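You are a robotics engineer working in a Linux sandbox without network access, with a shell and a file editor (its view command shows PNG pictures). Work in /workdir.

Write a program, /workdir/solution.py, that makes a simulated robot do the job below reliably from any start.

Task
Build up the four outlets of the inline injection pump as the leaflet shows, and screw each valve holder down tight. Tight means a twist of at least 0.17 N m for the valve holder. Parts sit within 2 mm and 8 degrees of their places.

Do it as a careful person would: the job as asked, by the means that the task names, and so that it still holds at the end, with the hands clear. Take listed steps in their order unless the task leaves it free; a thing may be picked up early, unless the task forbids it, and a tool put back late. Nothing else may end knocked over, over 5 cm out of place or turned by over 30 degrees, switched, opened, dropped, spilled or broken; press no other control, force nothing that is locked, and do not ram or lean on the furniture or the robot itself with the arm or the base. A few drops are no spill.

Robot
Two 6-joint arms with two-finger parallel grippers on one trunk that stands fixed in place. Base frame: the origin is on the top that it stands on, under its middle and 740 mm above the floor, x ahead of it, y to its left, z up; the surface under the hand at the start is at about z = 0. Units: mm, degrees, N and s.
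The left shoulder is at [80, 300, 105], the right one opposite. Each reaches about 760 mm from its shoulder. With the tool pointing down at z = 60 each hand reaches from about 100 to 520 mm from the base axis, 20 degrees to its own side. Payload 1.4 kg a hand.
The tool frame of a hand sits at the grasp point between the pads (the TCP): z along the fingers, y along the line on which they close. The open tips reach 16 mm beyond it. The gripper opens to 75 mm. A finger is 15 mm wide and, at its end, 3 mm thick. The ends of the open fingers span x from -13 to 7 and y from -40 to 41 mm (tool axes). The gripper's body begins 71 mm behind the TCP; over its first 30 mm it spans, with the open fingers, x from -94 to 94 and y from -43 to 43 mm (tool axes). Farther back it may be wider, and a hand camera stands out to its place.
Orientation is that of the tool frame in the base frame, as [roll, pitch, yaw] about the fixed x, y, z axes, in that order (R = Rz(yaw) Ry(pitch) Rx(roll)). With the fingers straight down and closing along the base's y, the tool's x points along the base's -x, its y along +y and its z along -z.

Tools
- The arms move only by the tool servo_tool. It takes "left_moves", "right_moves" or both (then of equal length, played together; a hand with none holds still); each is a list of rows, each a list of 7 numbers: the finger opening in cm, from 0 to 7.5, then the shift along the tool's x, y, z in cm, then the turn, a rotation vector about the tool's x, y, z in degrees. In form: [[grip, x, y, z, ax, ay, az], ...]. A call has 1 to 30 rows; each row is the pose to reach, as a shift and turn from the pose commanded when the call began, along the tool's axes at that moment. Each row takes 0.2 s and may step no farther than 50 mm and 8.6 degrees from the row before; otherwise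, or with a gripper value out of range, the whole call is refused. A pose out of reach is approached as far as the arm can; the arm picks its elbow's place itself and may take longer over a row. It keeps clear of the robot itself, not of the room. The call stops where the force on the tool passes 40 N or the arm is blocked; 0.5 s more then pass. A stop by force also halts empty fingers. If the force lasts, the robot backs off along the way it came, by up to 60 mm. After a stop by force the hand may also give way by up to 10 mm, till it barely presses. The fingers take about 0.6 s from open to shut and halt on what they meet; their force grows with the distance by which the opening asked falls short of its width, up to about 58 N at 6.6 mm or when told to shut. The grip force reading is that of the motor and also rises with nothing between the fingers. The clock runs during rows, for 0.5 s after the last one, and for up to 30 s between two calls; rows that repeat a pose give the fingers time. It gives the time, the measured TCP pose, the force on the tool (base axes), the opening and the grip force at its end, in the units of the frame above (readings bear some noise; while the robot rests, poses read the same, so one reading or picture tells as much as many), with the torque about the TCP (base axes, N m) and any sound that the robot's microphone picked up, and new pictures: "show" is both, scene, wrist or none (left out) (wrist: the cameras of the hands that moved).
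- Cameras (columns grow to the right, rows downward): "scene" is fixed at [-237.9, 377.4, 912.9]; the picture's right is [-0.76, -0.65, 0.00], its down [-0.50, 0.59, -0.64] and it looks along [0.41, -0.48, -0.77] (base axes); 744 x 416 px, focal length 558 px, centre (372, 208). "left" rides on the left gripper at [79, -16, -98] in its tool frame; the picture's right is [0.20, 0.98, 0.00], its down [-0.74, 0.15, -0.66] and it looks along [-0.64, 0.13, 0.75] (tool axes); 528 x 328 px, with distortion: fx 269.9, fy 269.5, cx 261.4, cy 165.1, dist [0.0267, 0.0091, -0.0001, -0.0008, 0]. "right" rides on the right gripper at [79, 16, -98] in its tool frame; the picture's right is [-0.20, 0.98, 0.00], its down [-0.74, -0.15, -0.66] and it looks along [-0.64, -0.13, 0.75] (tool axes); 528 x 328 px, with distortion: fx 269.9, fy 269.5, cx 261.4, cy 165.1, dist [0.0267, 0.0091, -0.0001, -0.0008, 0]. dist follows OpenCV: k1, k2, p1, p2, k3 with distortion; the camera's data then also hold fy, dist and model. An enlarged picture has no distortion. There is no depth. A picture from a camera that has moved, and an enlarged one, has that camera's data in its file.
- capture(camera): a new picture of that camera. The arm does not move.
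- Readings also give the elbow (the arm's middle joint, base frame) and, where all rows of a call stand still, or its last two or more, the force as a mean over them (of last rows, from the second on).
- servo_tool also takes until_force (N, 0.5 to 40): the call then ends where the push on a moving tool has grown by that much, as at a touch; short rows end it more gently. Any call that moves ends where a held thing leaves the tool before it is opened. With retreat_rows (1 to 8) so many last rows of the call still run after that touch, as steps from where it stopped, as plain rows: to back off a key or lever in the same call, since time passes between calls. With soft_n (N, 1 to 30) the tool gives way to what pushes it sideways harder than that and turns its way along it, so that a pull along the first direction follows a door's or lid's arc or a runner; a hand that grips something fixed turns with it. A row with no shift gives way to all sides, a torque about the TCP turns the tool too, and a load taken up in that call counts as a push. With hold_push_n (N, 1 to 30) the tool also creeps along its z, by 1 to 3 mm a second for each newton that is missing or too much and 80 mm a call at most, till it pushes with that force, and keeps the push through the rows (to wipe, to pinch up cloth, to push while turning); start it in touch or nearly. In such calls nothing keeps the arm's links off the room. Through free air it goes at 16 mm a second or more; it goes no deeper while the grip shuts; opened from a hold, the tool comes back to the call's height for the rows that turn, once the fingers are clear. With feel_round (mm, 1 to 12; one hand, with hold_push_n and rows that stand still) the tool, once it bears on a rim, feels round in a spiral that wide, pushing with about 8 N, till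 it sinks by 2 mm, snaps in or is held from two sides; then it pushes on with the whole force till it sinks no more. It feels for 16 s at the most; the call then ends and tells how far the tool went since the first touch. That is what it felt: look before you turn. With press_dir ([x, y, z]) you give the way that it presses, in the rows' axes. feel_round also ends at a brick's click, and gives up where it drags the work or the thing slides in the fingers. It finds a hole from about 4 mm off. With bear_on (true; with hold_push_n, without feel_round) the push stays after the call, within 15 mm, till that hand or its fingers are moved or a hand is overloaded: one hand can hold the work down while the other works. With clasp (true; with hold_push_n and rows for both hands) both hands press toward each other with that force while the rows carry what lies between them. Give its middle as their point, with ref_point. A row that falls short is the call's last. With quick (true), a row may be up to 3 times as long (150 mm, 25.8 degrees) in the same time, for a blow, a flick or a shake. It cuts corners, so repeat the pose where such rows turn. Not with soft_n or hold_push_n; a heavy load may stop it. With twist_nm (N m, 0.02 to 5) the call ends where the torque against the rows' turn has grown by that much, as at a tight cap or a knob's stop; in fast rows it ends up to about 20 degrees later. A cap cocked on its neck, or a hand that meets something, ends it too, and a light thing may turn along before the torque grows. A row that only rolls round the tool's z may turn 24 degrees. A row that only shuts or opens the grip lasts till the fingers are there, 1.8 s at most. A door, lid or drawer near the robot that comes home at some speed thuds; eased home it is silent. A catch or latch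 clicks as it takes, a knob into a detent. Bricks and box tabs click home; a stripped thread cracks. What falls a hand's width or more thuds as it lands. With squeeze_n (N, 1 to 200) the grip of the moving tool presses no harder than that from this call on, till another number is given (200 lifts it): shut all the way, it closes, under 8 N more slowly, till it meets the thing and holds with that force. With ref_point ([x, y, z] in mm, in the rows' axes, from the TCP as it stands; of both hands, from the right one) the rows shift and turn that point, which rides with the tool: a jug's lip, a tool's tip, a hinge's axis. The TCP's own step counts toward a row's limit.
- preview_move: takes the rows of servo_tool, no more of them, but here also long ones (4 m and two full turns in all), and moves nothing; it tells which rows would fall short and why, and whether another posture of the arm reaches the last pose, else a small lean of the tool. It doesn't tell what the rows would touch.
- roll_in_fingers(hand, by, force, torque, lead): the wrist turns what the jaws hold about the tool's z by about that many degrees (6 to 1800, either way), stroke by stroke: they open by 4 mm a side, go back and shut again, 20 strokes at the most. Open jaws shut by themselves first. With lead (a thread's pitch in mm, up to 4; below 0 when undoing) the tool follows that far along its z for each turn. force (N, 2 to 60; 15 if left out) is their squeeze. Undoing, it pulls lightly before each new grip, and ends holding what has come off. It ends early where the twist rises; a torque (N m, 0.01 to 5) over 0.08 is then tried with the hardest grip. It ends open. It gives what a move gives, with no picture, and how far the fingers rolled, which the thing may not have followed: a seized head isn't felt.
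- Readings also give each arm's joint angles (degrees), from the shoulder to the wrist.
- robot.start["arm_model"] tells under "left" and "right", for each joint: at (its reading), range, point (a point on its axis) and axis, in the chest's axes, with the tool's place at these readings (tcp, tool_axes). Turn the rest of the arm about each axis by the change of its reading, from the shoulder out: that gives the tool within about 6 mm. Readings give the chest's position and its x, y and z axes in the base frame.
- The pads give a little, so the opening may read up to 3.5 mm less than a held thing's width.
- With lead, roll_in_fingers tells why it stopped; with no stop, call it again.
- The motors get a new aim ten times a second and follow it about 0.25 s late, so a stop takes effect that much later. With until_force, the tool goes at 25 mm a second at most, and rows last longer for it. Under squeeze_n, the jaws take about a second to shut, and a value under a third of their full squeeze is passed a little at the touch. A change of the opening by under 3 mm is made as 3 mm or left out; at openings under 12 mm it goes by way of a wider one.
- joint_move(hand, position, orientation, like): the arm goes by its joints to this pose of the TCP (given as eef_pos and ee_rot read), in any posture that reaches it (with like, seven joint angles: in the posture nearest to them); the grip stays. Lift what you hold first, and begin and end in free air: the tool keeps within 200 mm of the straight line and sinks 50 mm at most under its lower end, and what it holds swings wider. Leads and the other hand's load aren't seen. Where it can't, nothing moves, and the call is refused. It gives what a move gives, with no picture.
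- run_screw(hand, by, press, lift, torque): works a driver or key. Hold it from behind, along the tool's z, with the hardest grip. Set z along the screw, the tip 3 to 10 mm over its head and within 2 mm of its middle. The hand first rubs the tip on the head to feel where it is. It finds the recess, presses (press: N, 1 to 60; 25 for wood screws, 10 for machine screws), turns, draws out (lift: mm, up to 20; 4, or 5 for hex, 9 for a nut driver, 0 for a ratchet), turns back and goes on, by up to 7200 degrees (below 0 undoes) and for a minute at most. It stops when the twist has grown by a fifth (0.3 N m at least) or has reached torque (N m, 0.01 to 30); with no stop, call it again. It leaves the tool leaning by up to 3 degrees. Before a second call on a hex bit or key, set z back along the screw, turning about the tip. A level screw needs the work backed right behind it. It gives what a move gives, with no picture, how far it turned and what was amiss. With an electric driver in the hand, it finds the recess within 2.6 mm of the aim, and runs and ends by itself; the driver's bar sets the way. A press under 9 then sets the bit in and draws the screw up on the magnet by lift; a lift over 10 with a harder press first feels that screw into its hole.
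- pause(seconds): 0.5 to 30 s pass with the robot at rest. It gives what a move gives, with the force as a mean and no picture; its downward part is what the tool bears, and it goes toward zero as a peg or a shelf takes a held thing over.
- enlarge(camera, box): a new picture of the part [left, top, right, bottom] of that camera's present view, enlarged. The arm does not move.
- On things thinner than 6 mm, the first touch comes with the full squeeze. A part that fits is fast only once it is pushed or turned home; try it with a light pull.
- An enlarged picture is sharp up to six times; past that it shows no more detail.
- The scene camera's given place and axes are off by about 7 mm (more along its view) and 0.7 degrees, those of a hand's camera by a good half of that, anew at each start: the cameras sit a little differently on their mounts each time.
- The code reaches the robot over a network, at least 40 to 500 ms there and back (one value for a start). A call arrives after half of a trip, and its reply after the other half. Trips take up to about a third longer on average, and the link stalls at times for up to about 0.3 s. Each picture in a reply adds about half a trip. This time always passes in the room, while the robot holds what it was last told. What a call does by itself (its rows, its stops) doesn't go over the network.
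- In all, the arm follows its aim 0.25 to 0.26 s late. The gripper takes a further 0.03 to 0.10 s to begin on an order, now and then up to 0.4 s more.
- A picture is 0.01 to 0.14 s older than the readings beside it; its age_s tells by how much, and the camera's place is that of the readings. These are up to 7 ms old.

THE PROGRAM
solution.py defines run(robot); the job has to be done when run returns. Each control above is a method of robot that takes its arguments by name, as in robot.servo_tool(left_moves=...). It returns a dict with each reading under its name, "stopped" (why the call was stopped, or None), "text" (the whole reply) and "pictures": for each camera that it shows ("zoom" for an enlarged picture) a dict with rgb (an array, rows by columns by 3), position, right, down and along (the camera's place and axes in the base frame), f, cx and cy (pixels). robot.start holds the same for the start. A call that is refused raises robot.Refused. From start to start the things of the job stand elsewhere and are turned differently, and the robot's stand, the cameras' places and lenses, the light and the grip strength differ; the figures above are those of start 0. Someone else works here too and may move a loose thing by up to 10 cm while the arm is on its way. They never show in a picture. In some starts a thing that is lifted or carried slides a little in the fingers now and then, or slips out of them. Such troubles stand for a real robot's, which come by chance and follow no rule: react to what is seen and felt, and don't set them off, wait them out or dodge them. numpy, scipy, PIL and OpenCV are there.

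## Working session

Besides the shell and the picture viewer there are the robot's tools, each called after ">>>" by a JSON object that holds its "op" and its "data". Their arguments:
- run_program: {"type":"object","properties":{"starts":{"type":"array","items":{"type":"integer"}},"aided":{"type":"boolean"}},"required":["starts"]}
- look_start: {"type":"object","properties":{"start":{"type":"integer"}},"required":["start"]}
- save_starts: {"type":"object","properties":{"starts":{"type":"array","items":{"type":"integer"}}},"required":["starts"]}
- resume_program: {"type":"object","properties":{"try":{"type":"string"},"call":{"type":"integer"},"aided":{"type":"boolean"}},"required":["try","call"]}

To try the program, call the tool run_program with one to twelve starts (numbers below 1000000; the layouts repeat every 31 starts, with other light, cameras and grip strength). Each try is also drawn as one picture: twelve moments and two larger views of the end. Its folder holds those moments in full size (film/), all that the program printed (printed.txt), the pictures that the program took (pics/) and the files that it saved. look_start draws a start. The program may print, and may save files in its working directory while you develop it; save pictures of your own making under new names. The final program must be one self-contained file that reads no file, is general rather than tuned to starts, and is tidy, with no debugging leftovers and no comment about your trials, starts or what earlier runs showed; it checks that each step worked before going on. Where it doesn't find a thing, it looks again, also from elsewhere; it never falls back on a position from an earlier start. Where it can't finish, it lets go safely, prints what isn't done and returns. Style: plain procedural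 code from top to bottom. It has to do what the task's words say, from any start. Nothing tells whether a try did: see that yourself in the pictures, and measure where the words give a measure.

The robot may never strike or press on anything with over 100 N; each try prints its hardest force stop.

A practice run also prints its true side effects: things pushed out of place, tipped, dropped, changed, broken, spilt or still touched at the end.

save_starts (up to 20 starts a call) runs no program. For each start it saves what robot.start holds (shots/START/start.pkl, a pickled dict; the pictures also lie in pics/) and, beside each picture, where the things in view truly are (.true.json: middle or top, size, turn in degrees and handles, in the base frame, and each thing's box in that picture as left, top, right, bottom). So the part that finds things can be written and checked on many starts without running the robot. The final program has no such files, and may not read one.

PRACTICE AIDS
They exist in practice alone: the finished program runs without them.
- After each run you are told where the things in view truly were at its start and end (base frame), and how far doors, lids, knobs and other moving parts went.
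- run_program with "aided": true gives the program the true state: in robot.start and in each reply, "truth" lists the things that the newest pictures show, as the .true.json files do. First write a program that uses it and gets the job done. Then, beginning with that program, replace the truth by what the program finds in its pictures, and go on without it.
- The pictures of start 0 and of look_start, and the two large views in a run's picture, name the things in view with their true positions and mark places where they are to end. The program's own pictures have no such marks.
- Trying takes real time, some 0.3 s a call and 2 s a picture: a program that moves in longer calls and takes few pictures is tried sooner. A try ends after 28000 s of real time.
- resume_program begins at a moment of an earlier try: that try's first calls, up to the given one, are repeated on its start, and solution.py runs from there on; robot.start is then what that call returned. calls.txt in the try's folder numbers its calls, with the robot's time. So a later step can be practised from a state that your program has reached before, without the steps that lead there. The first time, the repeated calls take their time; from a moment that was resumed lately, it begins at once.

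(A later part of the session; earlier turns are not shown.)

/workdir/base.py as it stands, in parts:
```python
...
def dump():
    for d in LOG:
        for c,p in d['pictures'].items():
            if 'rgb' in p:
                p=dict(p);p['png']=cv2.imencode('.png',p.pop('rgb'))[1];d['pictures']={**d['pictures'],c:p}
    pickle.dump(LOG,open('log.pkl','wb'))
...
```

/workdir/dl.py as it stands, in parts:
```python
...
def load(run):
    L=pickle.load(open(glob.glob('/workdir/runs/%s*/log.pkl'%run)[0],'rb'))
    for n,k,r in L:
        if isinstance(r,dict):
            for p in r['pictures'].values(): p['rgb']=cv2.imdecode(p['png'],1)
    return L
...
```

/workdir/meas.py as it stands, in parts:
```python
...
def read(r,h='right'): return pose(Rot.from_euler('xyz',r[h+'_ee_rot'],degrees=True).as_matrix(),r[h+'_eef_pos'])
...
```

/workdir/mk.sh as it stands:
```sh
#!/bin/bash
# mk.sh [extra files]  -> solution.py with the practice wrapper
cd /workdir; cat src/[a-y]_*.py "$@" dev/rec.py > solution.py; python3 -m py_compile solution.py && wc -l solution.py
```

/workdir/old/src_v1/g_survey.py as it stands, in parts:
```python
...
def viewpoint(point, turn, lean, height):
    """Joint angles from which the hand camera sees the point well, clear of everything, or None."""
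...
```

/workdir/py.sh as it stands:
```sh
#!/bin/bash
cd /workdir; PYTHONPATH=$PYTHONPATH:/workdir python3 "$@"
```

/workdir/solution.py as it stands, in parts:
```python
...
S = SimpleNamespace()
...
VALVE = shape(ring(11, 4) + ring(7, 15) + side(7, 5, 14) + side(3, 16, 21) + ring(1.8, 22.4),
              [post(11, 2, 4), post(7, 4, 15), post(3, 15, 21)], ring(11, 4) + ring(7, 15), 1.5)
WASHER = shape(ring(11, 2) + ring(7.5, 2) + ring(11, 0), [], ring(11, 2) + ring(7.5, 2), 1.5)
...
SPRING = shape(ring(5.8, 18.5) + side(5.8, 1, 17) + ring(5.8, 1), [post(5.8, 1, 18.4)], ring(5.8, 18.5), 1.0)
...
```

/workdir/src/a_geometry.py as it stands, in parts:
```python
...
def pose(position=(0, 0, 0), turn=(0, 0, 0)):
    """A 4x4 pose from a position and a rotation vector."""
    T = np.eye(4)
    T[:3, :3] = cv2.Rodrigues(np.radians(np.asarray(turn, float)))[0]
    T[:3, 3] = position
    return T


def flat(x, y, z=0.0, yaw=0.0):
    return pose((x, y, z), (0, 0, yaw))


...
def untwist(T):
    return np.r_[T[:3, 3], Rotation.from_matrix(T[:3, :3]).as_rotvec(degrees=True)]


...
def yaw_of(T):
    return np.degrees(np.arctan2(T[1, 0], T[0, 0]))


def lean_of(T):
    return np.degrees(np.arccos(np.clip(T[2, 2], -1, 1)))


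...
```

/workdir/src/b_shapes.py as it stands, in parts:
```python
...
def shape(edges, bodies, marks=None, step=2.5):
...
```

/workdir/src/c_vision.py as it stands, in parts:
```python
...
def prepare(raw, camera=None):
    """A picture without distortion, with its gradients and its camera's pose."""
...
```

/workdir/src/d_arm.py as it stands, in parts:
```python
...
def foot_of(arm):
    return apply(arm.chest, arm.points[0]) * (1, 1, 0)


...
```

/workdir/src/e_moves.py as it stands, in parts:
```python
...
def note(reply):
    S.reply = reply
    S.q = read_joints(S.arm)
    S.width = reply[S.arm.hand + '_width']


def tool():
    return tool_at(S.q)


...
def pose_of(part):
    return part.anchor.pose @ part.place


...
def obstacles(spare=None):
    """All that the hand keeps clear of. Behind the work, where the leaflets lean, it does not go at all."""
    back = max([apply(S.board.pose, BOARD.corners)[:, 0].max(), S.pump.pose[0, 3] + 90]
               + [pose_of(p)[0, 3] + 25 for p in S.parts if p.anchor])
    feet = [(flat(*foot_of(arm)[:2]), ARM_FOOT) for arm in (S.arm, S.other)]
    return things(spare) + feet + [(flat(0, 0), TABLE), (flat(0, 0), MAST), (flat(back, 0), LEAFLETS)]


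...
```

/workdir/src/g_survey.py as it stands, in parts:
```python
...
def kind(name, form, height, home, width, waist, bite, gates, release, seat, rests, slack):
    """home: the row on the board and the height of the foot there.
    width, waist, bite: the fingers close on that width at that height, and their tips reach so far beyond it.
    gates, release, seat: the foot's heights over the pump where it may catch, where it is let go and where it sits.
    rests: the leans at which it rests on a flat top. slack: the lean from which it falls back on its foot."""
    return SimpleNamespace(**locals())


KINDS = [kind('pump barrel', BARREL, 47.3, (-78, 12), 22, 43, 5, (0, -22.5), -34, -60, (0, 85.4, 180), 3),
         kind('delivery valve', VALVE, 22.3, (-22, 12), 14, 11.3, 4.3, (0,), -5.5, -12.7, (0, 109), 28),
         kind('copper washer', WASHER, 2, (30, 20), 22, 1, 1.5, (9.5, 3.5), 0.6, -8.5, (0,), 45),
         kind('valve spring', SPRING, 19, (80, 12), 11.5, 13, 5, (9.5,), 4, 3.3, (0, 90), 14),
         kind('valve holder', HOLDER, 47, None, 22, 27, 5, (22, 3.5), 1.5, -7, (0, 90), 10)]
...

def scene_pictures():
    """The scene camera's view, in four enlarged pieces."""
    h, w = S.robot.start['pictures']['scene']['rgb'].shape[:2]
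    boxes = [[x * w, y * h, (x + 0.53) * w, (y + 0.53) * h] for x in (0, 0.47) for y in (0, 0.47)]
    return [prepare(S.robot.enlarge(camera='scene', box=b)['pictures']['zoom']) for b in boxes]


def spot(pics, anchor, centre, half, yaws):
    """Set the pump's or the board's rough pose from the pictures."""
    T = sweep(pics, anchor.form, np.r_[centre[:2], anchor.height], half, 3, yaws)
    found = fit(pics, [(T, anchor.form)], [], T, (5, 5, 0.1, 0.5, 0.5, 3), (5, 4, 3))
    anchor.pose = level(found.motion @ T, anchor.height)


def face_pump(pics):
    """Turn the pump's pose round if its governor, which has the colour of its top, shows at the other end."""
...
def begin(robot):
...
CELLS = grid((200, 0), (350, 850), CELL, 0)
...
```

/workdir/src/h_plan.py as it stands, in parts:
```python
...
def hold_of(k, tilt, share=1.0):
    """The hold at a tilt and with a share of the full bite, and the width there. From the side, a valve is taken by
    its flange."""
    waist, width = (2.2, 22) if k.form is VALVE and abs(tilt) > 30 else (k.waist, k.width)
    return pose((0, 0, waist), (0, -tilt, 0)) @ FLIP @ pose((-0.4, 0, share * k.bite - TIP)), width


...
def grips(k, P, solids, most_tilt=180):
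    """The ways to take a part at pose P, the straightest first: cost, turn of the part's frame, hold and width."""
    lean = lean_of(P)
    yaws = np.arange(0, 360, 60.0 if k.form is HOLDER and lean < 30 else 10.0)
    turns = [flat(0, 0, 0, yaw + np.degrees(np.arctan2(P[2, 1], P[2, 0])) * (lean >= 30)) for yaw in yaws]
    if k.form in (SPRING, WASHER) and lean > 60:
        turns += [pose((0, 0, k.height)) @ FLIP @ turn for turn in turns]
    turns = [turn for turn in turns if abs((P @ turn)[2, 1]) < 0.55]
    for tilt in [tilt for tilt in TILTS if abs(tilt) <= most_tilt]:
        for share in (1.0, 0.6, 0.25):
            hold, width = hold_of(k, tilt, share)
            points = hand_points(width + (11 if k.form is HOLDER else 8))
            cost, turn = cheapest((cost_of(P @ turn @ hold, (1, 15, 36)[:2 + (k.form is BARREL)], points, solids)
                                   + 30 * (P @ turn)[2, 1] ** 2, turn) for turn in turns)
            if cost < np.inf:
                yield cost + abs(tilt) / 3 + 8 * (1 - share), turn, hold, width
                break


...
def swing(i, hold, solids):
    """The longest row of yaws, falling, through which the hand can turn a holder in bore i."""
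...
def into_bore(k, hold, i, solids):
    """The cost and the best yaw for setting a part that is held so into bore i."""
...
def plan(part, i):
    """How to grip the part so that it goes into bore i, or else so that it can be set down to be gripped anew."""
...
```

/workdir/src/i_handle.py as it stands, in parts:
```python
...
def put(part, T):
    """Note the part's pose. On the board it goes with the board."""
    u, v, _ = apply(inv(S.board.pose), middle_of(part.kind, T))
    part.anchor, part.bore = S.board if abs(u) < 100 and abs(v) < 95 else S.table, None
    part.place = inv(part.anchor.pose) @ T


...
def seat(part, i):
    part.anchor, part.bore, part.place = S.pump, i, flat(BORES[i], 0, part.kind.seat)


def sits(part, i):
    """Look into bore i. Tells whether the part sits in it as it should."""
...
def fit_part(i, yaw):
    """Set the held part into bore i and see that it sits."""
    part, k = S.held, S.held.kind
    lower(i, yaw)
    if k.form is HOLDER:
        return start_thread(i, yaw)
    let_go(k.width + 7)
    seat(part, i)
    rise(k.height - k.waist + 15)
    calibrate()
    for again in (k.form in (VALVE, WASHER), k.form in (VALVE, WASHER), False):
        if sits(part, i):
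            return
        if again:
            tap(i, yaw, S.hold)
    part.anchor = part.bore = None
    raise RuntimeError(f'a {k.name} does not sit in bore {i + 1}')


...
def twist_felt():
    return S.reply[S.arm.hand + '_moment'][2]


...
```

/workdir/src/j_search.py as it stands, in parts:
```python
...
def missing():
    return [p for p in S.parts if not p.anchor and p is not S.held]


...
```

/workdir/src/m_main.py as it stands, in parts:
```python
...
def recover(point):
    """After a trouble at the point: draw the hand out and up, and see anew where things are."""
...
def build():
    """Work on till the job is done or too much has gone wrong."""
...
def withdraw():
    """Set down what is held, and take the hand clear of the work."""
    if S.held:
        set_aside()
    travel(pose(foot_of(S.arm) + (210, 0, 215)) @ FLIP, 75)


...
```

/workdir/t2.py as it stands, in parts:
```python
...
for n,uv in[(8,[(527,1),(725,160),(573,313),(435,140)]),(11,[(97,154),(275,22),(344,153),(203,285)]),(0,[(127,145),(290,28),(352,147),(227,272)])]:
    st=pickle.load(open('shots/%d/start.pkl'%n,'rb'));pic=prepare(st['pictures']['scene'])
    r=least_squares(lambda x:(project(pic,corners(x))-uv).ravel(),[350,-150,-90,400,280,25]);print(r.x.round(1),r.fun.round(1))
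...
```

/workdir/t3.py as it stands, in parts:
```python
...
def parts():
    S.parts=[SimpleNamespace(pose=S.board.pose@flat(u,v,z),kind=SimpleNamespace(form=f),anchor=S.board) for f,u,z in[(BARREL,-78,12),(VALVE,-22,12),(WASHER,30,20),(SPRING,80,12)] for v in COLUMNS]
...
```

```bash
cd /workdir && python3 - <<'E'
import re
def sub(f,a,b):
    s=open(f).read();assert a in s,(f,a);open(f,'w').write(s.replace(a,b))
sub('src/h_plan.py','k.form in (SPRING, WASHER)','k.reversible')
sub('src/j_search.py','k.form in (SPRING, WASHER)','k.reversible')
sub('src/i_handle.py','''    for again in (k.form in (VALVE, WASHER), k.form in (VALVE, WASHER), False):
        if sits(part, i):
            return
        if again:
''','''    for taps_left in (2, 1, 0) if k.form is VALVE or k.form is WASHER else (0,):
        if sits(part, i):
            return
        if taps_left:
''')
sub('src/g_survey.py','return SimpleNamespace(**locals())','return SimpleNamespace(**locals(), reversible=form is WASHER or form is SPRING)')
E
cat > dev/rec.py <<'E'

# ======== practice-only recording wrapper
import pickle as _pk, time as _tm, traceback as _tb, os as _os, builtins as _bi, glob as _gl
np.set_printoptions(suppress=True,linewidth=200)
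_LOG=[];_N=[0];_OUT=[None];_HOOK=globals().get('_HOOK',[]);_RESUME=globals().get('_RESUME')
def _log(*a):
    if _OUT[0] is None: _OUT[0]=open('detail.txt','w')
    _bi.print('%4d'%_N[0],*a,file=_OUT[0],flush=True)
def print(*a):
    _log('##',*a);_bi.print(_N[0],*a)
def _pack(r):
    d=dict(r);d['pictures']={c:{**{k:v for k,v in p.items() if k!='rgb'},'png':cv2.imencode('.png',np.asarray(p['rgb']),[16,1])[1]} for c,p in r.get('pictures',{}).items()};return d
class _Rec:
    def __init__(s,r): s.r=r;s.start=r.start;s.Refused=r.Refused;_LOG.extend([('skip',{},'')]*_N[0]);_LOG.append(('start',{},_pack(r.start)))
    def __getattr__(s,n):
        f=getattr(s.r,n)
        def g(**k):
            for h in _HOOK: k=h(n,k) or k
            try: r=f(**k)
            except s.Refused as e: _log('REFUSED',n,e);raise
            _LOG.append((n,k,_pack(r)));_N[0]+=1
            if r.get('stopped'): _log('   [stopped: %s]'%r['stopped'])
            if n=='servo_tool' and any(w in r['text'] for w in('thud','crack','click')): _log('   [sound]',[l for l in r['text'].split(chr(10)) if any(w in l for w in('thud','crack','click'))])
            return r
        return g
def _ps(T): return '(%.1f %.1f %.1f lean %.0f head %.0f)'%(*T[:3,3],lean_of(T),np.degrees(np.arctan2(T[1,2],T[0,2])) if lean_of(T)>2 else yaw_of(T))
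_ST=[]
def _trace(name,before=None,after=None):
    f=globals()[name]
    def g(*a,**k):
        if before: before(*a,**k)
        _ST.append(name);t=_tm.process_time()
        try: r=f(*a,**k)
        finally: _ST.pop()
        if after: after(r,_tm.process_time()-t,*a,**k)
        return r
    globals()[name]=g
def _tilt(h): return round(np.degrees(np.arctan2(h[0,2],-h[2,2])))
def _traces():
    _trace('advance',lambda:_save('%d'%_N[0]))
    _trace('recover',lambda p:(setattr(S,'_at',p),_save('%d'%_N[0]),delattr(S,'_at'),_log('RECOVER',p.round())))
    _trace('survey',None,lambda r,t:_log('survey',S.cal.round(1),_ps(S.pump.pose),_ps(S.board.pose),'cpu %.0f'%t))
    _trace('plan',None,lambda r,t,p,i:_log('PLAN',p.kind.name,'bore',i,_ps(pose_of(p)),r and('tilt',_tilt(r[1]),'yaw',round(yaw_of(r[0])),r[2]),'cpu %.1f'%t))
    _trace('locate',None,lambda r,t,pics,a,w=0:(not r.good or w or norm(r.x[:3])>2) and 'register' not in _ST and 'locate_nearer' not in _ST and _log('     locate',a.name,w,r.x.round(1),round(r.score,2),r.count))
    _trace('refit',None,lambda r,t,pics,p,*a:_ST and _ST[-1] in('watch','sits','examine') and _log('   ',_ST[-1],r.x.round(1),round(r.score,2),r.count,*(('err',untwist(inv(S._goal())@tool()).round(1)) if _ST[-1]=='watch' else())))
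    _trace('watch');_trace('register');_trace('locate_nearer')
    _trace('take',lambda p,turn,hold,w:setattr(S,'_goal',lambda:pose_of(p)@turn@hold),lambda r,t,p,turn,hold,w:_log('  taken',untwist(hold@inv(S.hold)).round(1),S.width))
    _trace('fit',None,lambda r,t,*a:_ST and _ST[-1]=='check_hold' and a[4][0]<1 and setattr(S,'_h',(r.x.round(1),round(r.score,2))))
    _trace('check_hold',lambda p:setattr(S,'_old',S.hold),lambda r,t,p:S._old is not S.hold and _log('    HOLD CHANGED',untwist(S._old@inv(S.hold)).round(1),*S._h))
    _trace('foot_in_bore',None,lambda r,t,i:_log('    foot',r.round(1),'held',*S._h,S.reply[S.arm.hand+'_force'],S.width))
    _trace('sits',None,lambda r,t,p,i:_log('  SITS' if r else '  NOT SITTING',p.kind.name,i,'clock',S.reply['clock']))
    _trace('tap',lambda *a:print('tap'))
    _trace('set_aside',lambda:print('set aside',S.held.kind.name,_tilt(S.hold)))
    _trace('turn_holder',None,lambda r,t,i,h,z,a,**k:_log('    turn',round(a),np.round(r,1),'Mz',twist_felt(),S.reply[S.arm.hand+'_force'],S.width))
    _trace('watch_holder',None,lambda r,t,*a,**k:_log('   holder',np.round(r,1)))
    _trace('screw',None,lambda r,t,p:_log('  TIGHT',p.bore,S.reply['clock']))
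    _trace('fit_loose',None,lambda r,t,pics,p,T:_log('      loose',p.kind.name,_ps(T),'->',_ps(r.pose),round(r.score,2),r.count))
    _trace('examine',lambda p,T:_log('  examine',p.kind.name,_ps(T)),lambda r,t,p,T:print('examined',p.kind.name,r and _ps(pose_of(p))))
    _trace('search',None,lambda r,t,pics,c,w:_log('  searched',c.round(),len(pics),w,'cpu %.1f'%t,'missing',[p.kind.name for p in missing()]))
_run=run
def run(robot):
    t=_tm.time();_traces()
    try:
        if _RESUME:
            _N[0]=_RESUME[1];_restore(_Rec(robot),*_RESUME)
            if '_resumed' in globals(): _resumed()
            else:
                if hasattr(S,'_at'):
                    try: recover(vars(S).pop('_at'))
                    except RuntimeError as e: print('Trouble',e)
                build();withdraw()
        else: _run(_Rec(robot))
    except BaseException: print(_tb.format_exc()[-900:])
    print('clock',S.reply['clock'],'pics',sum(len(r['pictures']) for _,_,r in _LOG if isinstance(r,dict)),'real s',round(_tm.time()-t),'cpu',round(_tm.process_time()))
    _pk.dump(_LOG,open('log.pkl','wb'))
_NAMES=('PUMP','BOARD','BARREL','VALVE','WASHER','SPRING','HOLDER')
class _P(_pk.Pickler):
    def persistent_id(s,o):
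        if o is getattr(S,'robot',None): return 'robot'
        if isinstance(o,SimpleNamespace):
            for n in _NAMES:
                if o is globals()[n]: return n
            for i,k in enumerate(KINDS):
                if o is k: return 'K%d'%i
class _U(_pk.Unpickler):
    def persistent_load(s,n): return None if n=='robot' else KINDS[int(n[1])] if n[0]=='K' else globals()[n]
def _save(name):
    _P(open('ck_%s.pkl'%name,'wb')).dump({**vars(S),'reply':None,'_goal':None,'_n':_N[0]});_log('ck')
def _restore(robot,run,name):
    d=_U(open(_gl.glob('/workdir/runs/%s*/ck_%s.pkl'%(run,name))[0],'rb')).load();vars(S).update(d);S.robot=robot;note(robot.start)
E
cat > t4.py <<'E'
# offline: scene detection on the saved starts and planning with an ideal arm
from dl import *
import json
for n in [int(a) for a in sys.argv[1:]] or range(16):
    st=pickle.load(open('shots/%d/start.pkl'%n,'rb'));begin(SimpleNamespace(start=st));t=time.time()
    pics=[prepare(st['pictures']['scene'])]
    for anchor in (S.pump,S.board): spot(pics,anchor,(300,0),(250,820),np.arange(0,360,4.))
    y=yaw_of(S.pump.pose);face_pump(pics)
    print(n,untwist(S.pump.pose)[[0,1,5]].round(),round(y),untwist(S.board.pose)[[0,1,5]].round(),round(time.time()-t,1))
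    if len(sys.argv)==1: continue
    print([viewpoint(a.pose[:3,3],*w,27) is not None for a,ws in((S.board,[(-60, 0, 290), (0, 14, 290), (0, -8, 250), (60, 0, 290)]),(S.pump,[(-65, 0, 230), (0, 14, 230), (0, 0, 200), (65, 0, 230)])) for w in ws])
    S.bare=np.ones(CELLS.shape[:2],bool);S.taken=~S.bare
    for j,p in enumerate(S.parts[16:]): put(p,S.pump.pose@flat(-60+40*j,-100,-125.5))
    for k in KINDS:
        o=[];t=time.time()
        for i in (3,2,1,0):
            part=min([p for p in S.parts if p.kind is k and p.bore is None],key=lambda p:norm(pose_of(p)[:3,3]-foot_of(S.arm)))
            r=plan(part,i)
            o.append(r and (round(np.degrees(np.arctan2(r[1][0,2],-r[1][2,2]))),round(yaw_of(r[0])),into_bore(k,r[1],i,obstacles(part))[1]));seat(part,i)
        print('   ',k.name,[a and tuple(x if x is None else int(x) for x in a) for a in o],round(time.time()-t,1))
    print('   swing',[[len(swing(i,hold_of(KINDS[4],t)[0],obstacles([p for p in S.parts[16:] if p.bore==i][0]))) for t in(0,4,8,12,16,20,25)] for i in range(4)])
E
./py.sh t4.py; ./py.sh t4.py 0 1 13 15
```

```text
0 [ 210. -195.  -89.] -89 [164.  61. -75.] 8.9
1 [ 277. -539.  -92.] -92 [ 366. -249.  -87.] 8.8
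2 [ 273. -545.  -91.] -91 [ 316. -262.  -95.] 8.8
3 [ 277. -543.  -91.] -91 [ 261. -278. -103.] 8.8
4 [ 278. -547.  -89.] -89 [ 352. -292. -108.] 9.2
5 [ 226. -494.  -90.] -90 [ 330. -243.  -93.] 9.1
6 [ 296. -533.  -91.] -91 [ 344. -273.  -96.] 8.7
7 [ 278. -547.  -89.] -89 [ 363. -281.  -99.] 9.0
8 [ 270. -539.  -90.] -90 [ 352. -260.  -80.] 8.9
9 [ 281. -533.  -91.] -91 [ 349. -261.  -89.] 9.0
10 [ 272. -538.  -90.] -90 [ 335. -259.  -85.] 9.2
11 [ 210. -183.  -91.] -91 [285.  88. -99.] 9.7
12 [ 285. -554.  -90.] -90 [ 342. -304. -110.] 10.2
13 [ 275. -557.  -90.] -90 [ 302. -307. -101.] 10.3
14 [ 279. -549.  -89.] -89 [ 233. -299.  -97.] 9.9
15 [ 261. -543.  -90.] -90 [ 220. -285.  -89.] 9.8
0 [ 210. -195.  -89.] -89 [164.  61. -75.] 9.9
[False, False, False, False, False, False, False, False]
    pump barrel [(12, 170, 90), (12, 160, 100), (8, 150, 110), (12, 150, 100)] 11.7
    delivery valve [(0, 160, 90), (0, 150, 100), (0, 150, 100), (0, 140, 100)] 2.7
    copper washer [(4, 160, 90), (0, 150, 90), (0, 140, 100), (0, 140, 100)] 2.9
    valve spring [(4, -170, 90), (4, 180, 100), (4, 150, 100), (4, -170, 100)] 3.0
    valve holder [None, (-30, 180, None), (25, 120, 180), (8, 180, 159)] 7.7
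   swing [[0, 17, 17, 17, 17, 17, 15], [0, 13, 15, 15, 15, 15, 15], [0, 9, 11, 13, 13, 13, 13], [0, 1, 9, 11, 11, 11, 11]]
1 [ 277. -539.  -92.] -92 [ 366. -249.  -87.] 7.9
[True, True, True, True, True, True, True, True]
    pump barrel [(-12, 120, 160), (12, 110, 80), (8, 110, 80), (8, 100, 80)] 10.0
    delivery valve [(-4, 100, 150), (0, 100, 140), (0, 100, 90), (0, 160, 80)] 3.3
    copper washer [(-4, 140, 150), (0, 140, 150), (0, 140, 100), (0, 170, 80)] 3.2
    valve spring [(-8, 90, 150), (-4, 80, 160), (4, 80, 80), (4, 10, 80)] 4.6
    valve holder [(16, 0, 76), (12, 0, 71), (12, 0, 87), (8, 0, 75)] 6.7
   swing [[0, 17, 17, 17, 17, 17, 17], [0, 13, 17, 17, 17, 17, 17], [0, 0, 13, 15, 15, 15, 15], [0, 0, 0, 11, 13, 15, 15]]
13 [ 275. -557.  -90.] -90 [ 302. -307. -101.] 8.7
[True, True, True, True, True, True, True, True]
    pump barrel [(16, 120, 70), (12, 120, 70), (8, 110, 60), (8, 100, 80)] 11.5
    delivery valve [(-8, 110, 150), (0, 110, 150), (0, 100, 110), (0, 170, 80)] 4.5
    copper washer [(-8, 140, 150), (-4, 140, 140), (0, 140, 120), (0, 40, 80)] 4.5
    valve spring [(-12, 160, 150), (-4, 180, 160), (-8, 170, 140), (4, 90, 80)] 6.0
    valve holder [(20, 0, 72), (16, 0, 87), (12, 0, 82), (8, 0, 69)] 8.0
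   swing [[0, 17, 17, 17, 17, 17, 17], [0, 11, 15, 15, 17, 17, 17], [0, 0, 11, 13, 15, 15, 15], [0, 0, 0, 9, 11, 13, 15]]
15 [ 261. -543.  -90.] -90 [ 220. -285.  -89.] 9.4
[False, False, False, False, False, False, False, False]
    pump barrel [(12, 110, 40), (12, 110, 80), (8, 120, 80), (8, 110, 80)] 10.4
    delivery valve [(-4, 70, 150), (0, 90, 130), (0, 100, 80), (0, 90, 80)] 3.3
    copper washer [(-4, 40, 150), (0, 140, 140), (0, 140, 80), (0, 140, 80)] 3.6
    valve spring [(-8, 0, 150), (-4, 170, 150), (-4, 170, 140), (-4, 140, 150)] 4.6
    valve holder [(16, 0, 72), (12, 0, 67), (12, 0, 83), (8, 0, 70)] 6.8
   swing [[0, 17, 17, 17, 17, 17, 17], [0, 15, 17, 17, 17, 17, 17], [0, 0, 13, 15, 15, 15, 15], [0, 0, 0, 11, 13, 15, 15]]<string>:1056: RuntimeWarning: overflow encountered in multiply
```

```bash
cd /workdir && cat > dev/stop.py <<'E'
_adv=advance;_CNT=[0]
def advance():
    _CNT[0]+=1
    return _CNT[0]<=2 and _adv()
E
./mk.sh dev/stop.py
```

```text
1773 solution.py
```

>>> {"op": "run_program", "data": {"starts": [0,3]}}

```text
start 0: the program ran to its end; ended at 1954 s after 501 calls; force stops 19, the hardest at 67 N; side effects: none; picture: runs/019_start0/film.png
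truly, at the start (base frame, mm): pump barrel middle [93.0, 124.0, 36.0], turned -75.0 degrees; delivery valve middle [107.0, 70.0, 23.0], turned -75.0 degrees; copper washer middle [121.0, 20.0, 21.0], turned -75.0 degrees; valve spring middle [134.0, -28.0, 22.0], turned -75.0 degrees; pump barrel middle [136.0, 136.0, 36.0], turned -75.0 degrees; delivery valve middle [151.0, 82.0, 23.0], turned -75.0 degrees; copper washer middle [165.0, 32.0, 21.0], turned -75.0 degrees; valve spring middle [178.0, -16.0, 22.0], turned -75.0 degrees; pump barrel middle [180.0, 148.0, 36.0], turned -75.0 degrees; delivery valve middle [194.0, 94.0, 23.0], turned -75.0 degrees; copper washer middle [208.0, 44.0, 21.0], turned -75.0 degrees; valve spring middle [221.0, -5.0, 22.0], turned -75.0 degrees; pump barrel middle [223.0, 160.0, 36.0], turned -75.0 degrees; delivery valve middle [238.0, 106.0, 23.0], turned -75.0 degrees; copper washer middle [251.0, 55.0, 21.0], turned -75.0 degrees; valve spring middle [264.0, 7.0, 22.0], turned -75.0 degrees
truly, at the end (base frame, mm): pump barrel middle [93.0, 124.0, 36.0], turned -75.0 degrees; delivery valve middle [107.0, 70.0, 23.0], turned -75.0 degrees; copper washer middle [121.0, 20.0, 21.0], turned -75.0 degrees; valve spring middle [134.0, -28.0, 22.0], turned -75.0 degrees; pump barrel middle [136.0, 136.0, 36.0], turned -75.0 degrees; delivery valve middle [151.0, 82.0, 23.0], turned -75.0 degrees; copper washer middle [165.0, 32.0, 21.0], turned -75.0 degrees; valve spring middle [178.0, -16.0, 22.0], turned -75.0 degrees; pump barrel middle [180.0, 148.0, 36.0], turned -75.0 degrees; delivery valve middle [194.0, 94.0, 23.0], turned -75.0 degrees; copper washer middle [208.0, 44.0, 21.0], turned -75.0 degrees; valve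 spring middle [221.0, -5.0, 22.0], turned -75.0 degrees; pump barrel middle [223.0, 160.0, 36.0], turned -75.0 degrees; delivery valve middle [238.0, 106.0, 23.0], turned -75.0 degrees; copper washer middle [251.0, 55.0, 21.0], turned -75.0 degrees; valve spring middle [264.0, 7.0, 22.0], turned -75.0 degrees
ter the stop); the commanded pose is now the measured one.
470 Trouble: stopped in row 18 (right hand): the force on the tool passed its limit at 49 N (the readings are from after the stop); the commanded pose is now the measured one.
473 Trouble: stopped in row 18 (right hand): the force on the tool passed its limit at 47 N (the readings are from after the stop); the commanded pose is now the measured one.
476 Trouble: stopped in row 18 (right hand): the force on the tool passed its limit at 57 N (the readings are from after the stop); the commanded pose is now the measured one.
479 Trouble: stopped in row 18 (right hand): the force on the tool passed its limit at 48 N (the readings are from after the stop); the commanded pose is now the measured one.
482 Trouble: stopped in row 18 (right hand): the force on the tool passed its limit at 47 N (the readings are from after the stop); the commanded pose is now the measured one.
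485 Trouble: stopped in row 18 (right hand): the force on the tool passed its limit at 56 N (the readings are from after the stop); the commanded pose is now the measured one.
488 Trouble: stopped in row 18 (right hand): the force on the tool passed its limit at 48 N (the readings are from after the stop); the commanded pose is now the measured one.
491 Trouble: stopped in row 18 (right hand): the force on the tool passed its limit at 48 N (the readings are from after the stop); the commanded pose is now the measured one.
494 Trouble: stopped in row 18 (right hand): the force on the tool passed its limit at 52 N (the readings are from after the stop); the commanded pose is now the measured one.
497 Trouble: stopped in row 18 (right hand): the force on the tool passed its limit at 48 N (the readings are from after the stop); the commanded pose is now the measured one.
500 Trouble: stopped in row 18 (right hand): the force on the tool passed its limit at 48 N (the readings are from after the stop); the commanded pose is now the measured one.
500 Stopped: too much has gone wrong.
501 Not done: outlet 1 lacks its pump barrel, delivery valve, copper washer, valve spring, valve holder.
501 Not done: outlet 2 lacks its pump barrel, delivery valve, copper washer, valve spring, valve holder.
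501 Not done: outlet 3 lacks its pump barrel, delivery valve, copper washer, valve spring, valve holder.
501 Not done: outlet 4 lacks its pump barrel, delivery valve, copper washer, valve spring, valve holder.
501 clock 1954.3 pics 464 real s 3407 cpu 1607

start 3: the program ran to its end; ended at 1217 s after 331 calls; force stops 0; side effects: none; picture: runs/019_start3/film.png
truly, at the start (base frame, mm): delivery valve middle [197.0, -245.0, 23.0], turned -102.0 degrees; copper washer middle [186.0, -296.0, 21.0], turned -102.0 degrees; valve spring middle [176.0, -344.0, 22.0], turned -102.0 degrees; pump barrel middle [253.0, -199.0, 36.0], turned -102.0 degrees; delivery valve middle [241.0, -254.0, 23.0], turned -102.0 degrees; copper washer middle [230.0, -305.0, 21.0], turned -102.0 degrees; valve spring middle [220.0, -354.0, 22.0], turned -102.0 degrees; pump barrel middle [297.0, -209.0, 36.0], turned -102.0 degrees; delivery valve middle [285.0, -263.0, 23.0], turned -102.0 degrees; copper washer middle [274.0, -314.0, 21.0], turned -102.0 degrees; valve spring middle [264.0, -363.0, 22.0], turned -102.0 degrees; pump barrel middle [341.0, -218.0, 36.0], turned -102.0 degrees; delivery valve middle [329.0, -273.0, 23.0], turned -102.0 degrees; copper washer middle [318.0, -324.0, 21.0], turned -102.0 degrees; valve holder middle [132.0, -449.0, 24.0], turned -91.0 degrees; valve holder middle [141.0, -576.0, 24.0], turned -73.0 degrees
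truly, at the end (base frame, mm): pump barrel middle [275.0, -615.0, 89.0], turned -166.0 degrees; delivery valve middle [197.0, -245.0, 23.0], turned -102.0 degrees; copper washer middle [186.0, -296.0, 21.0], turned -102.0 degrees; valve spring middle [176.0, -344.0, 22.0], turned -102.0 degrees; pump barrel middle [275.0, -565.0, 89.0], turned -139.0 degrees; delivery valve middle [241.0, -254.0, 23.0], turned -102.0 degrees; copper washer middle [230.0, -305.0, 21.0], turned -102.0 degrees; valve spring middle [220.0, -354.0, 22.0], turned -102.0 degrees; pump barrel middle [297.0, -209.0, 36.0], turned -102.0 degrees; delivery valve middle [285.0, -263.0, 23.0], turned -102.0 degrees; copper washer middle [274.0, -314.0, 21.0], turned -102.0 degrees; valve spring middle [264.0, -363.0, 22.0], turned -102.0 degrees; pump barrel middle [341.0, -218.0, 36.0], turned -102.0 degrees; delivery valve middle [329.0, -273.0, 23.0], turned -102.0 degrees; copper washer middle [318.0, -324.0, 21.0], turned -102.0 degrees; valve spring middle [308.0, -373.0, 22.0], turned -102.0 degrees
19 examined delivery valve False
23 examined delivery valve False
27 examined delivery valve False
31 examined delivery valve False
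35 examined delivery valve False
39 examined delivery valve False
43 examined delivery valve False
47 examined delivery valve False
51 examined delivery valve False
55 examined delivery valve False
59 examined valve spring False
63 examined valve spring False
67 examined valve spring (244.6 -629.0 18.6 lean 44 head 113)
71 examined delivery valve False
75 examined delivery valve False
79 examined delivery valve False
83 examined delivery valve False
87 examined delivery valve False
91 examined valve spring False
95 examined valve spring False
102 examined delivery valve False
106 examined delivery valve False
110 examined delivery valve False
114 examined delivery valve False
118 examined valve spring (244.3 -615.6 107.7 lean 90 head -2)
122 examined valve spring False
126 examined delivery valve False
130 examined delivery valve False
134 examined delivery valve False
138 examined delivery valve False
142 examined delivery valve False
146 examined valve spring False
150 examined valve spring False
157 examined delivery valve False
161 examined delivery valve False
166 examined delivery valve False
170 examined delivery valve False
174 examined delivery valve False
178 examined delivery valve False
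183 examined valve spring (282.9 -371.0 10.4 lean 0 head 135)
187 examined delivery valve False
192 examined delivery valve False
196 examined delivery valve False
200 examined delivery valve False
204 examined delivery valve False
212 examined delivery valve False
215 examined delivery valve False
220 examined delivery valve False
224 examined delivery valve False
229 examined delivery valve False
236 examined delivery valve False
240 examined delivery valve False
244 examined delivery valve False
248 examined delivery valve False
252 examined delivery valve False
256 examined delivery valve False
264 examined delivery valve False
268 examined delivery valve (304.7 -267.8 11.0 lean 0 head 0)
331 Not done: outlet 1 lacks its pump barrel, delivery valve, copper washer, valve spring, valve holder.
331 Not done: outlet 2 lacks its pump barrel, delivery valve, copper washer, valve spring, valve holder.
331 Not done: outlet 3 lacks its delivery valve, copper washer, valve spring, valve holder.
331 Not done: outlet 4 lacks its delivery valve, copper washer, valve spring, valve holder.
331 clock 1216.8 pics 313 real s 1638 cpu 600
```

```bash
cd /workdir; grep -v "loose\|  examine\| ck" runs/019_start0/detail.txt | cut -c1-170 | head -50; echo ....; grep -n "PLAN" runs/019_start0/detail.txt | head -3; echo; grep -v "  examine\| ck" runs/019_start3/detail.txt | cut -c1-170 | head -30; tail -42 runs/019_start3/detail.txt | cut -c1-170
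```

```text
  11      locate parts board 45 [-0.9  2.6 -1.2  1.2  0.3 -0.1] 0.06 2250
  11      locate parts board 45 [ 1.8 -0.   2.9  0.4 -0.9 -0.2] 0.07 2208
  11      locate parts board 45 [ 1.2  2.2 -5.4  0.9  0.3  0.1] 0.59 2107
  11      locate parts board 45 [ 3.6  6.8 -5.6  2.3 -0.6  1. ] 0.59 2285
  11      locate pump 45 [-0.9 -0.1 -2.6 -0.   1.1 -0.2] 0.44 285
  11      locate pump 45 [ 4.1 -4.5  9.2 -1.1 -3.4 -0.2] 0.46 340
  11      locate parts board 12 [ 0.2  4.2 -2.   1.4  0.2  0.6] 0.04 2248
  11      locate parts board 12 [ 2.2  3.4 -9.5  0.9  0.8  0.4] 0.4 2071
  11      locate parts board 12 [ 6.4  1.2  2.   0.5 -3.5  0.3] 0.8 2118
  11      locate parts board 12 [ 4.2  8.8 -4.9  2.9 -0.   0.5] 0.8 2258
  11      locate pump 12 [ 6.1  5.5 -6.6  1.5 -0.9  0.2] 0.58 283
  11      locate pump 12 [  5.3   7.5 -11.6   2.8   0.5  -0.6] 0.77 320
  11 survey [-0.1 -1.9  1.4  1.9 -0.9  1.1  0.   0.2  0.1  0.3  0.6  0.  -1.3 -0.  -0.8 -0.7 -0.6  0.   0.3 -0.1 -0.2] (216.7 -187.9 125.5 lean 0 head -89) (161.9 70.4 0.
  15 ## examined pump barrel False
  19 ## examined pump barrel False
  23 ## examined pump barrel False
  27 ## examined valve spring False
  31 ## examined valve spring False
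  35 ## examined valve spring False
  40 ## examined valve spring False
  44 ## examined valve spring (177.2 -75.7 18.9 lean 81 head -180)
  48 ## examined valve holder (90.8 -114.6 0.0 lean 0 head 33)
  52 ## examined valve holder False
  57 ## examined valve holder False
  61 ## examined valve holder False
  65 ## examined valve holder False
  65   searched [ 107. -190.    0.] 2 False cpu 43.0 missing ['pump barrel', 'valve holder', 'valve holder', 'valve holder']
  69 ## examined pump barrel False
  69 ## examined pump barrel False
  73 ## examined pump barrel False
  77 ## examined valve holder (129.3 -220.2 -0.2 lean 0 head 0)
  77   searched [ 107. -190.    0.] 2 True cpu 61.3 missing ['pump barrel', 'valve holder', 'valve holder']
  82 ## examined pump barrel False
  86 ## examined pump barrel False
  90 ## examined pump barrel False
  94 ## examined valve holder False
  98 ## examined valve holder False
 102 ## examined valve holder False
 106 ## examined valve holder False
 110 ## examined valve holder False
 110   searched [ 199. -202.    0.] 3 False cpu 37.8 missing ['pump barrel', 'valve holder', 'valve holder']
 114 ## examined pump barrel False
 118 ## examined pump barrel False
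 122 ## examined pump barrel False
 126 ## examined pump barrel False
 130 ## examined pump barrel False
 134 ## examined valve holder False
 138 ## examined valve holder False
 142 ## examined valve holder False
 146 ## examined valve holder False
....
1162: 293 PLAN pump barrel bore 3 (234.5 -350.9 -9.2 lean 2 head 0) ('tilt', 8, 'yaw', -100, 22) cpu 1.7

  12      locate parts board 45 [-6.3 13.   7.6  4.5  0.6  1. ] 0.79 2270
  12      locate parts board 45 [-8.7  2.2 -3.7  1.6  4.4 -0.2] 0.81 2118
  12      locate parts board 45 [ -9.7 -11.8   6.6  -4.    2.3  -1.7] 0.76 2108
  12      locate pump 45 [-8.5 10.2 10.6  4.1  1.   0.1] 0.92 365
  12      locate pump 45 [-16.    2.9   6.8   1.2   4.9  -2.2] 0.77 273
  12      locate pump 45 [-3.6  9.4  7.4  5.  -1.2  1.5] 0.43 330
  12      locate pump 45 [-15.8  -1.    3.2  -1.3   5.6  -0.9] 0.58 296
  12      locate parts board 12 [ 0.1  0.2  0.   0.1  0.1 -0.1] 0.79 2286
  12      locate parts board 12 [ 0.1 -0.1  0.1  0.   0.   0.1] 0.81 2128
  12      locate parts board 12 [ 0.4 -0.8  0.5 -0.2 -0.4  0.1] 0.76 2139
  12      locate pump 12 [-0.7 -0.3  0.6 -0.1  0.1  0.2] 0.92 365
  12      locate pump 12 [-3.1  0.7  0.1  0.4  0.9 -0.6] 0.77 273
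  12      locate pump 12 [-1.5  1.6 -0.   0.2  0.8 -0.7] 0.76 265
  12      locate pump 12 [-3.1  0.8  1.7  0.1  0.2 -0.2] 0.69 299
  12 survey [-1.4  0.5 -1.2 -3.6 -1.4 -1.6 -0.  -0.   0.  -0.  -0.   0.   0.2 -0.  -0.   0.   0.2 -0.  -1.   0.1 -0.4] (289.6 -546.1 125.9 lean 0 head -92) (276.3 -285.4 
  15       loose delivery valve (152.7 -578.6 -0.3 lean 0 head 0) -> (152.9 -580.6 -0.2 lean 0 head -0) 0.4 663
  15       loose delivery valve (155.7 -578.6 -0.3 lean 0 head 0) -> (154.8 -579.5 -0.2 lean 0 head 0) 0.39 666
  15       loose delivery valve (136.2 -452.6 11.6 lean 109 head 180) -> (137.4 -450.3 11.5 lean 109 head -170) 0.33 300
  15       loose delivery valve (239.4 -642.0 24.2 lean 109 head -105) -> (240.4 -646.6 19.4 lean 113 head -100) 0.47 236
  15       loose delivery valve (157.9 -440.8 11.6 lean 109 head 60) -> (157.2 -439.9 11.6 lean 109 head 57) 0.33 278
  15       loose delivery valve (237.9 -491.9 11.6 lean 109 head -165) -> (239.1 -491.8 10.5 lean 120 head -172) 0.28 240
  15       loose delivery valve (247.2 -646.2 76.5 lean 109 head -45) -> (247.4 -647.3 75.7 lean 112 head -53) 0.33 201
  15       loose delivery valve (61.9 -496.0 11.6 lean 109 head -60) -> (58.3 -496.4 11.6 lean 109 head -51) -0.04 130
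  15       loose delivery valve (265.5 -511.4 137.4 lean 109 head -15) -> (266.5 -511.6 135.4 lean 105 head -23) 0.31 137
  15       loose delivery valve (229.2 -448.1 24.2 lean 109 head 45) -> (230.7 -448.6 24.2 lean 109 head 27) 0.41 71
  15       loose delivery valve (148.2 -454.1 -0.3 lean 0 head 0) -> (148.0 -454.6 -0.4 lean 0 head -0) 0.38 443
  15       loose delivery valve (149.7 -502.1 -0.3 lean 0 head 0) -> (149.3 -501.3 -0.2 lean 0 head 0) 0.26 692
  19       loose delivery valve (240.4 -646.6 19.4 lean 113 head -100) -> (241.8 -648.2 20.2 lean 121 head -109) 0.37 96
  19       loose delivery valve (241.6 -628.5 30.9 lean 140 head -90) -> (242.5 -630.5 30.4 lean 141 head -92) 0.27 83
  19       loose delivery valve (242.8 -630.0 34.2 lean 160 head -135) -> (242.6 -630.6 34.0 lean 163 head -146) 0.37 110
 268   searched [ 400. -300.    0.] 19 False cpu 12.5 missing []
 268   searched [ 400. -300.    0.] 19 True cpu 0.0 missing []
 268 ck
 268 PLAN pump barrel bore 3 (229.5 -193.5 11.9 lean 0 head -104) ('tilt', 16, 'yaw', 140, 22) cpu 3.9
 270      locate parts board 0 [ 0.7  2.5 -2.7 -0.5  0.4 -0.4] 0.67 1805
 270     watch [-0.   0.2 -0.   0.2  0.1 -0. ] 0.88 288 err [ -5.3  -2.1 -14.8   0.1  -0.1  -0.3]
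 273      locate parts board 0 [-1.6 -0.1  2.7  0.3 -0.8  0.5] 0.76 1615
 273     watch [-0.   0.   0.   0.3 -0.1  0.4] 0.89 284 err [ 0.9  0.2 -2.7 -0.4  0.8 -0.1]
 275     watch [-0.   0.   0.   0.1  0.   0.2] 0.86 276 err [1.2 1.6 0.7 0.2 0.1 0.1]
 277     watch [-0.   0.   0.   0.1 -0.  -0.3] 0.87 282 err [-1.  -1.1  0.1  0.1 -0.   0. ]
 279     watch [-0.1 -0.   0.   0.   0.1  0.2] 0.87 278 err [ 0.2  0.8 -0.6 -0.  -0.2 -0.2]
 281     watch [ 0.   0.1  0.  -0.3 -0.1 -0.5] 0.81 182 err [ 0.   0.6 -0.9  0.1 -0.3 -0.1]
 282   taken [ 0.  -0.1 -0.9 -0.2  0.4 -0.5] 21.1
 287     foot [-0.4  0.3  1.1] held [ 0.2 -0.1 -0.1 -1.3  0.3  0. ] 0.72 [0.7, 0.1, 1.0] 21.1
 289     foot [-0.1 -0.1 -2.4] held [ 0.  -0.1  0.  -1.1  0.2  0. ] 0.73 [0.3, -2.0, -0.3] 21.1
 291     foot [ -0.6   0.3 -21.7] held [-0.4 -0.1  0.3 -1.2  0.4 -0. ] 0.74 [0.2, 0.2, -0.1] 21.1
 293     foot [ -0.5   0.4 -24.9] held [-0.2 -0.1  0.2 -1.2  0.1 -0. ] 0.74 [1.4, -0.9, -0.2] 21.1
 298     sits [ 0.4  0.3  1.3 -0.4 -0.7 -0. ] 0.76 118
 298   SITS pump barrel 3 clock 1153.5
 298 ck
 298 PLAN pump barrel bore 2 (268.4 -200.8 12.3 lean 0 head -103) ('tilt', 16, 'yaw', 130, 22) cpu 4.3
 300     watch [ 0.1  0.1 -0.   0.2  0.1  0. ] 0.88 288 err [ -7.3  -1.3 -17.    0.1   0.4  -0.3]
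 303      locate parts board 0 [-1.5 -0.5  2.2  0.3 -0.5  0.3] 0.77 1407
 303     watch [ 0.   0.1  0.   0.3 -0.2  0.1] 0.87 278 err [ 0.9  2.  -2.4 -0.4  0.5  0.1]
 305     watch [-0.   0.   0.   0.1 -0.1 -0.4] 0.86 276 err [ 1.8  0.   0.4  0.2 -0.1 -0.1]
 307     watch [-0.1  0.   0.   0.  -0.  -0.3] 0.87 276 err [-0.4 -0.2 -0.1 -0.2 -0.1  0.2]
 309     watch [-0.3  0.1  0.   0.1  0.1  0.2] 0.84 182 err [-0.2 -0.2 -0.3 -0.2  0.  -0.1]
 310   taken [-0.3 -0.  -0.4 -0.  -0.   0. ] 21.1
 315     foot [2.7 1.2 1.2] held [-0.   0.   0.1  0.1  0.3  0. ] 0.75 [-0.1, 0.4, -0.4] 21.1
 317     foot [-1.6 -0.9  1.4] held [-0.1  0.   0.1 -0.2  0.4 -0. ] 0.73 [0.4, -0.5, -2.0] 21.1
 319     foot [-0.8 -0.3 -2.7] held [-0.3  0.1  0.3 -0.   0.6 -0. ] 0.72 [0.4, -0.3, 0.0] 21.1
 321     foot [  1.7  -0.3 -20.3] held [-0.3  0.   0.3 -0.   0.4 -0. ] 0.74 [1.7, -1.3, -0.4] 21.1
 323     foot [  0.1   1.1 -18.8] held [-0.5  0.1  0.4  0.1  0.6 -0. ] 0.76 [0.3, -0.8, -1.2] 21.1
 325     foot [ -0.2   0.8 -28.7] held [-0.6  0.1  0.5 -0.1  0.5 -0. ] 0.74 [0.1, -1.6, -1.7] 21.1
 330     sits [ 0.2  0.2  0.7 -0.1 -0.5 -0. ] 0.81 118
 330   SITS pump barrel 2 clock 1212.7
 330 ck
 331 ## Not done: outlet 1 lacks its pump barrel, delivery valve, copper washer, valve spring, valve holder.
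 331 ## Not done: outlet 2 lacks its pump barrel, delivery valve, copper washer, valve spring, valve holder.
 331 ## Not done: outlet 3 lacks its delivery valve, copper washer, valve spring, valve holder.
 331 ## Not done: outlet 4 lacks its delivery valve, copper washer, valve spring, valve holder.
 331 ## clock 1216.8 pics 313 real s 1638 cpu 600
```

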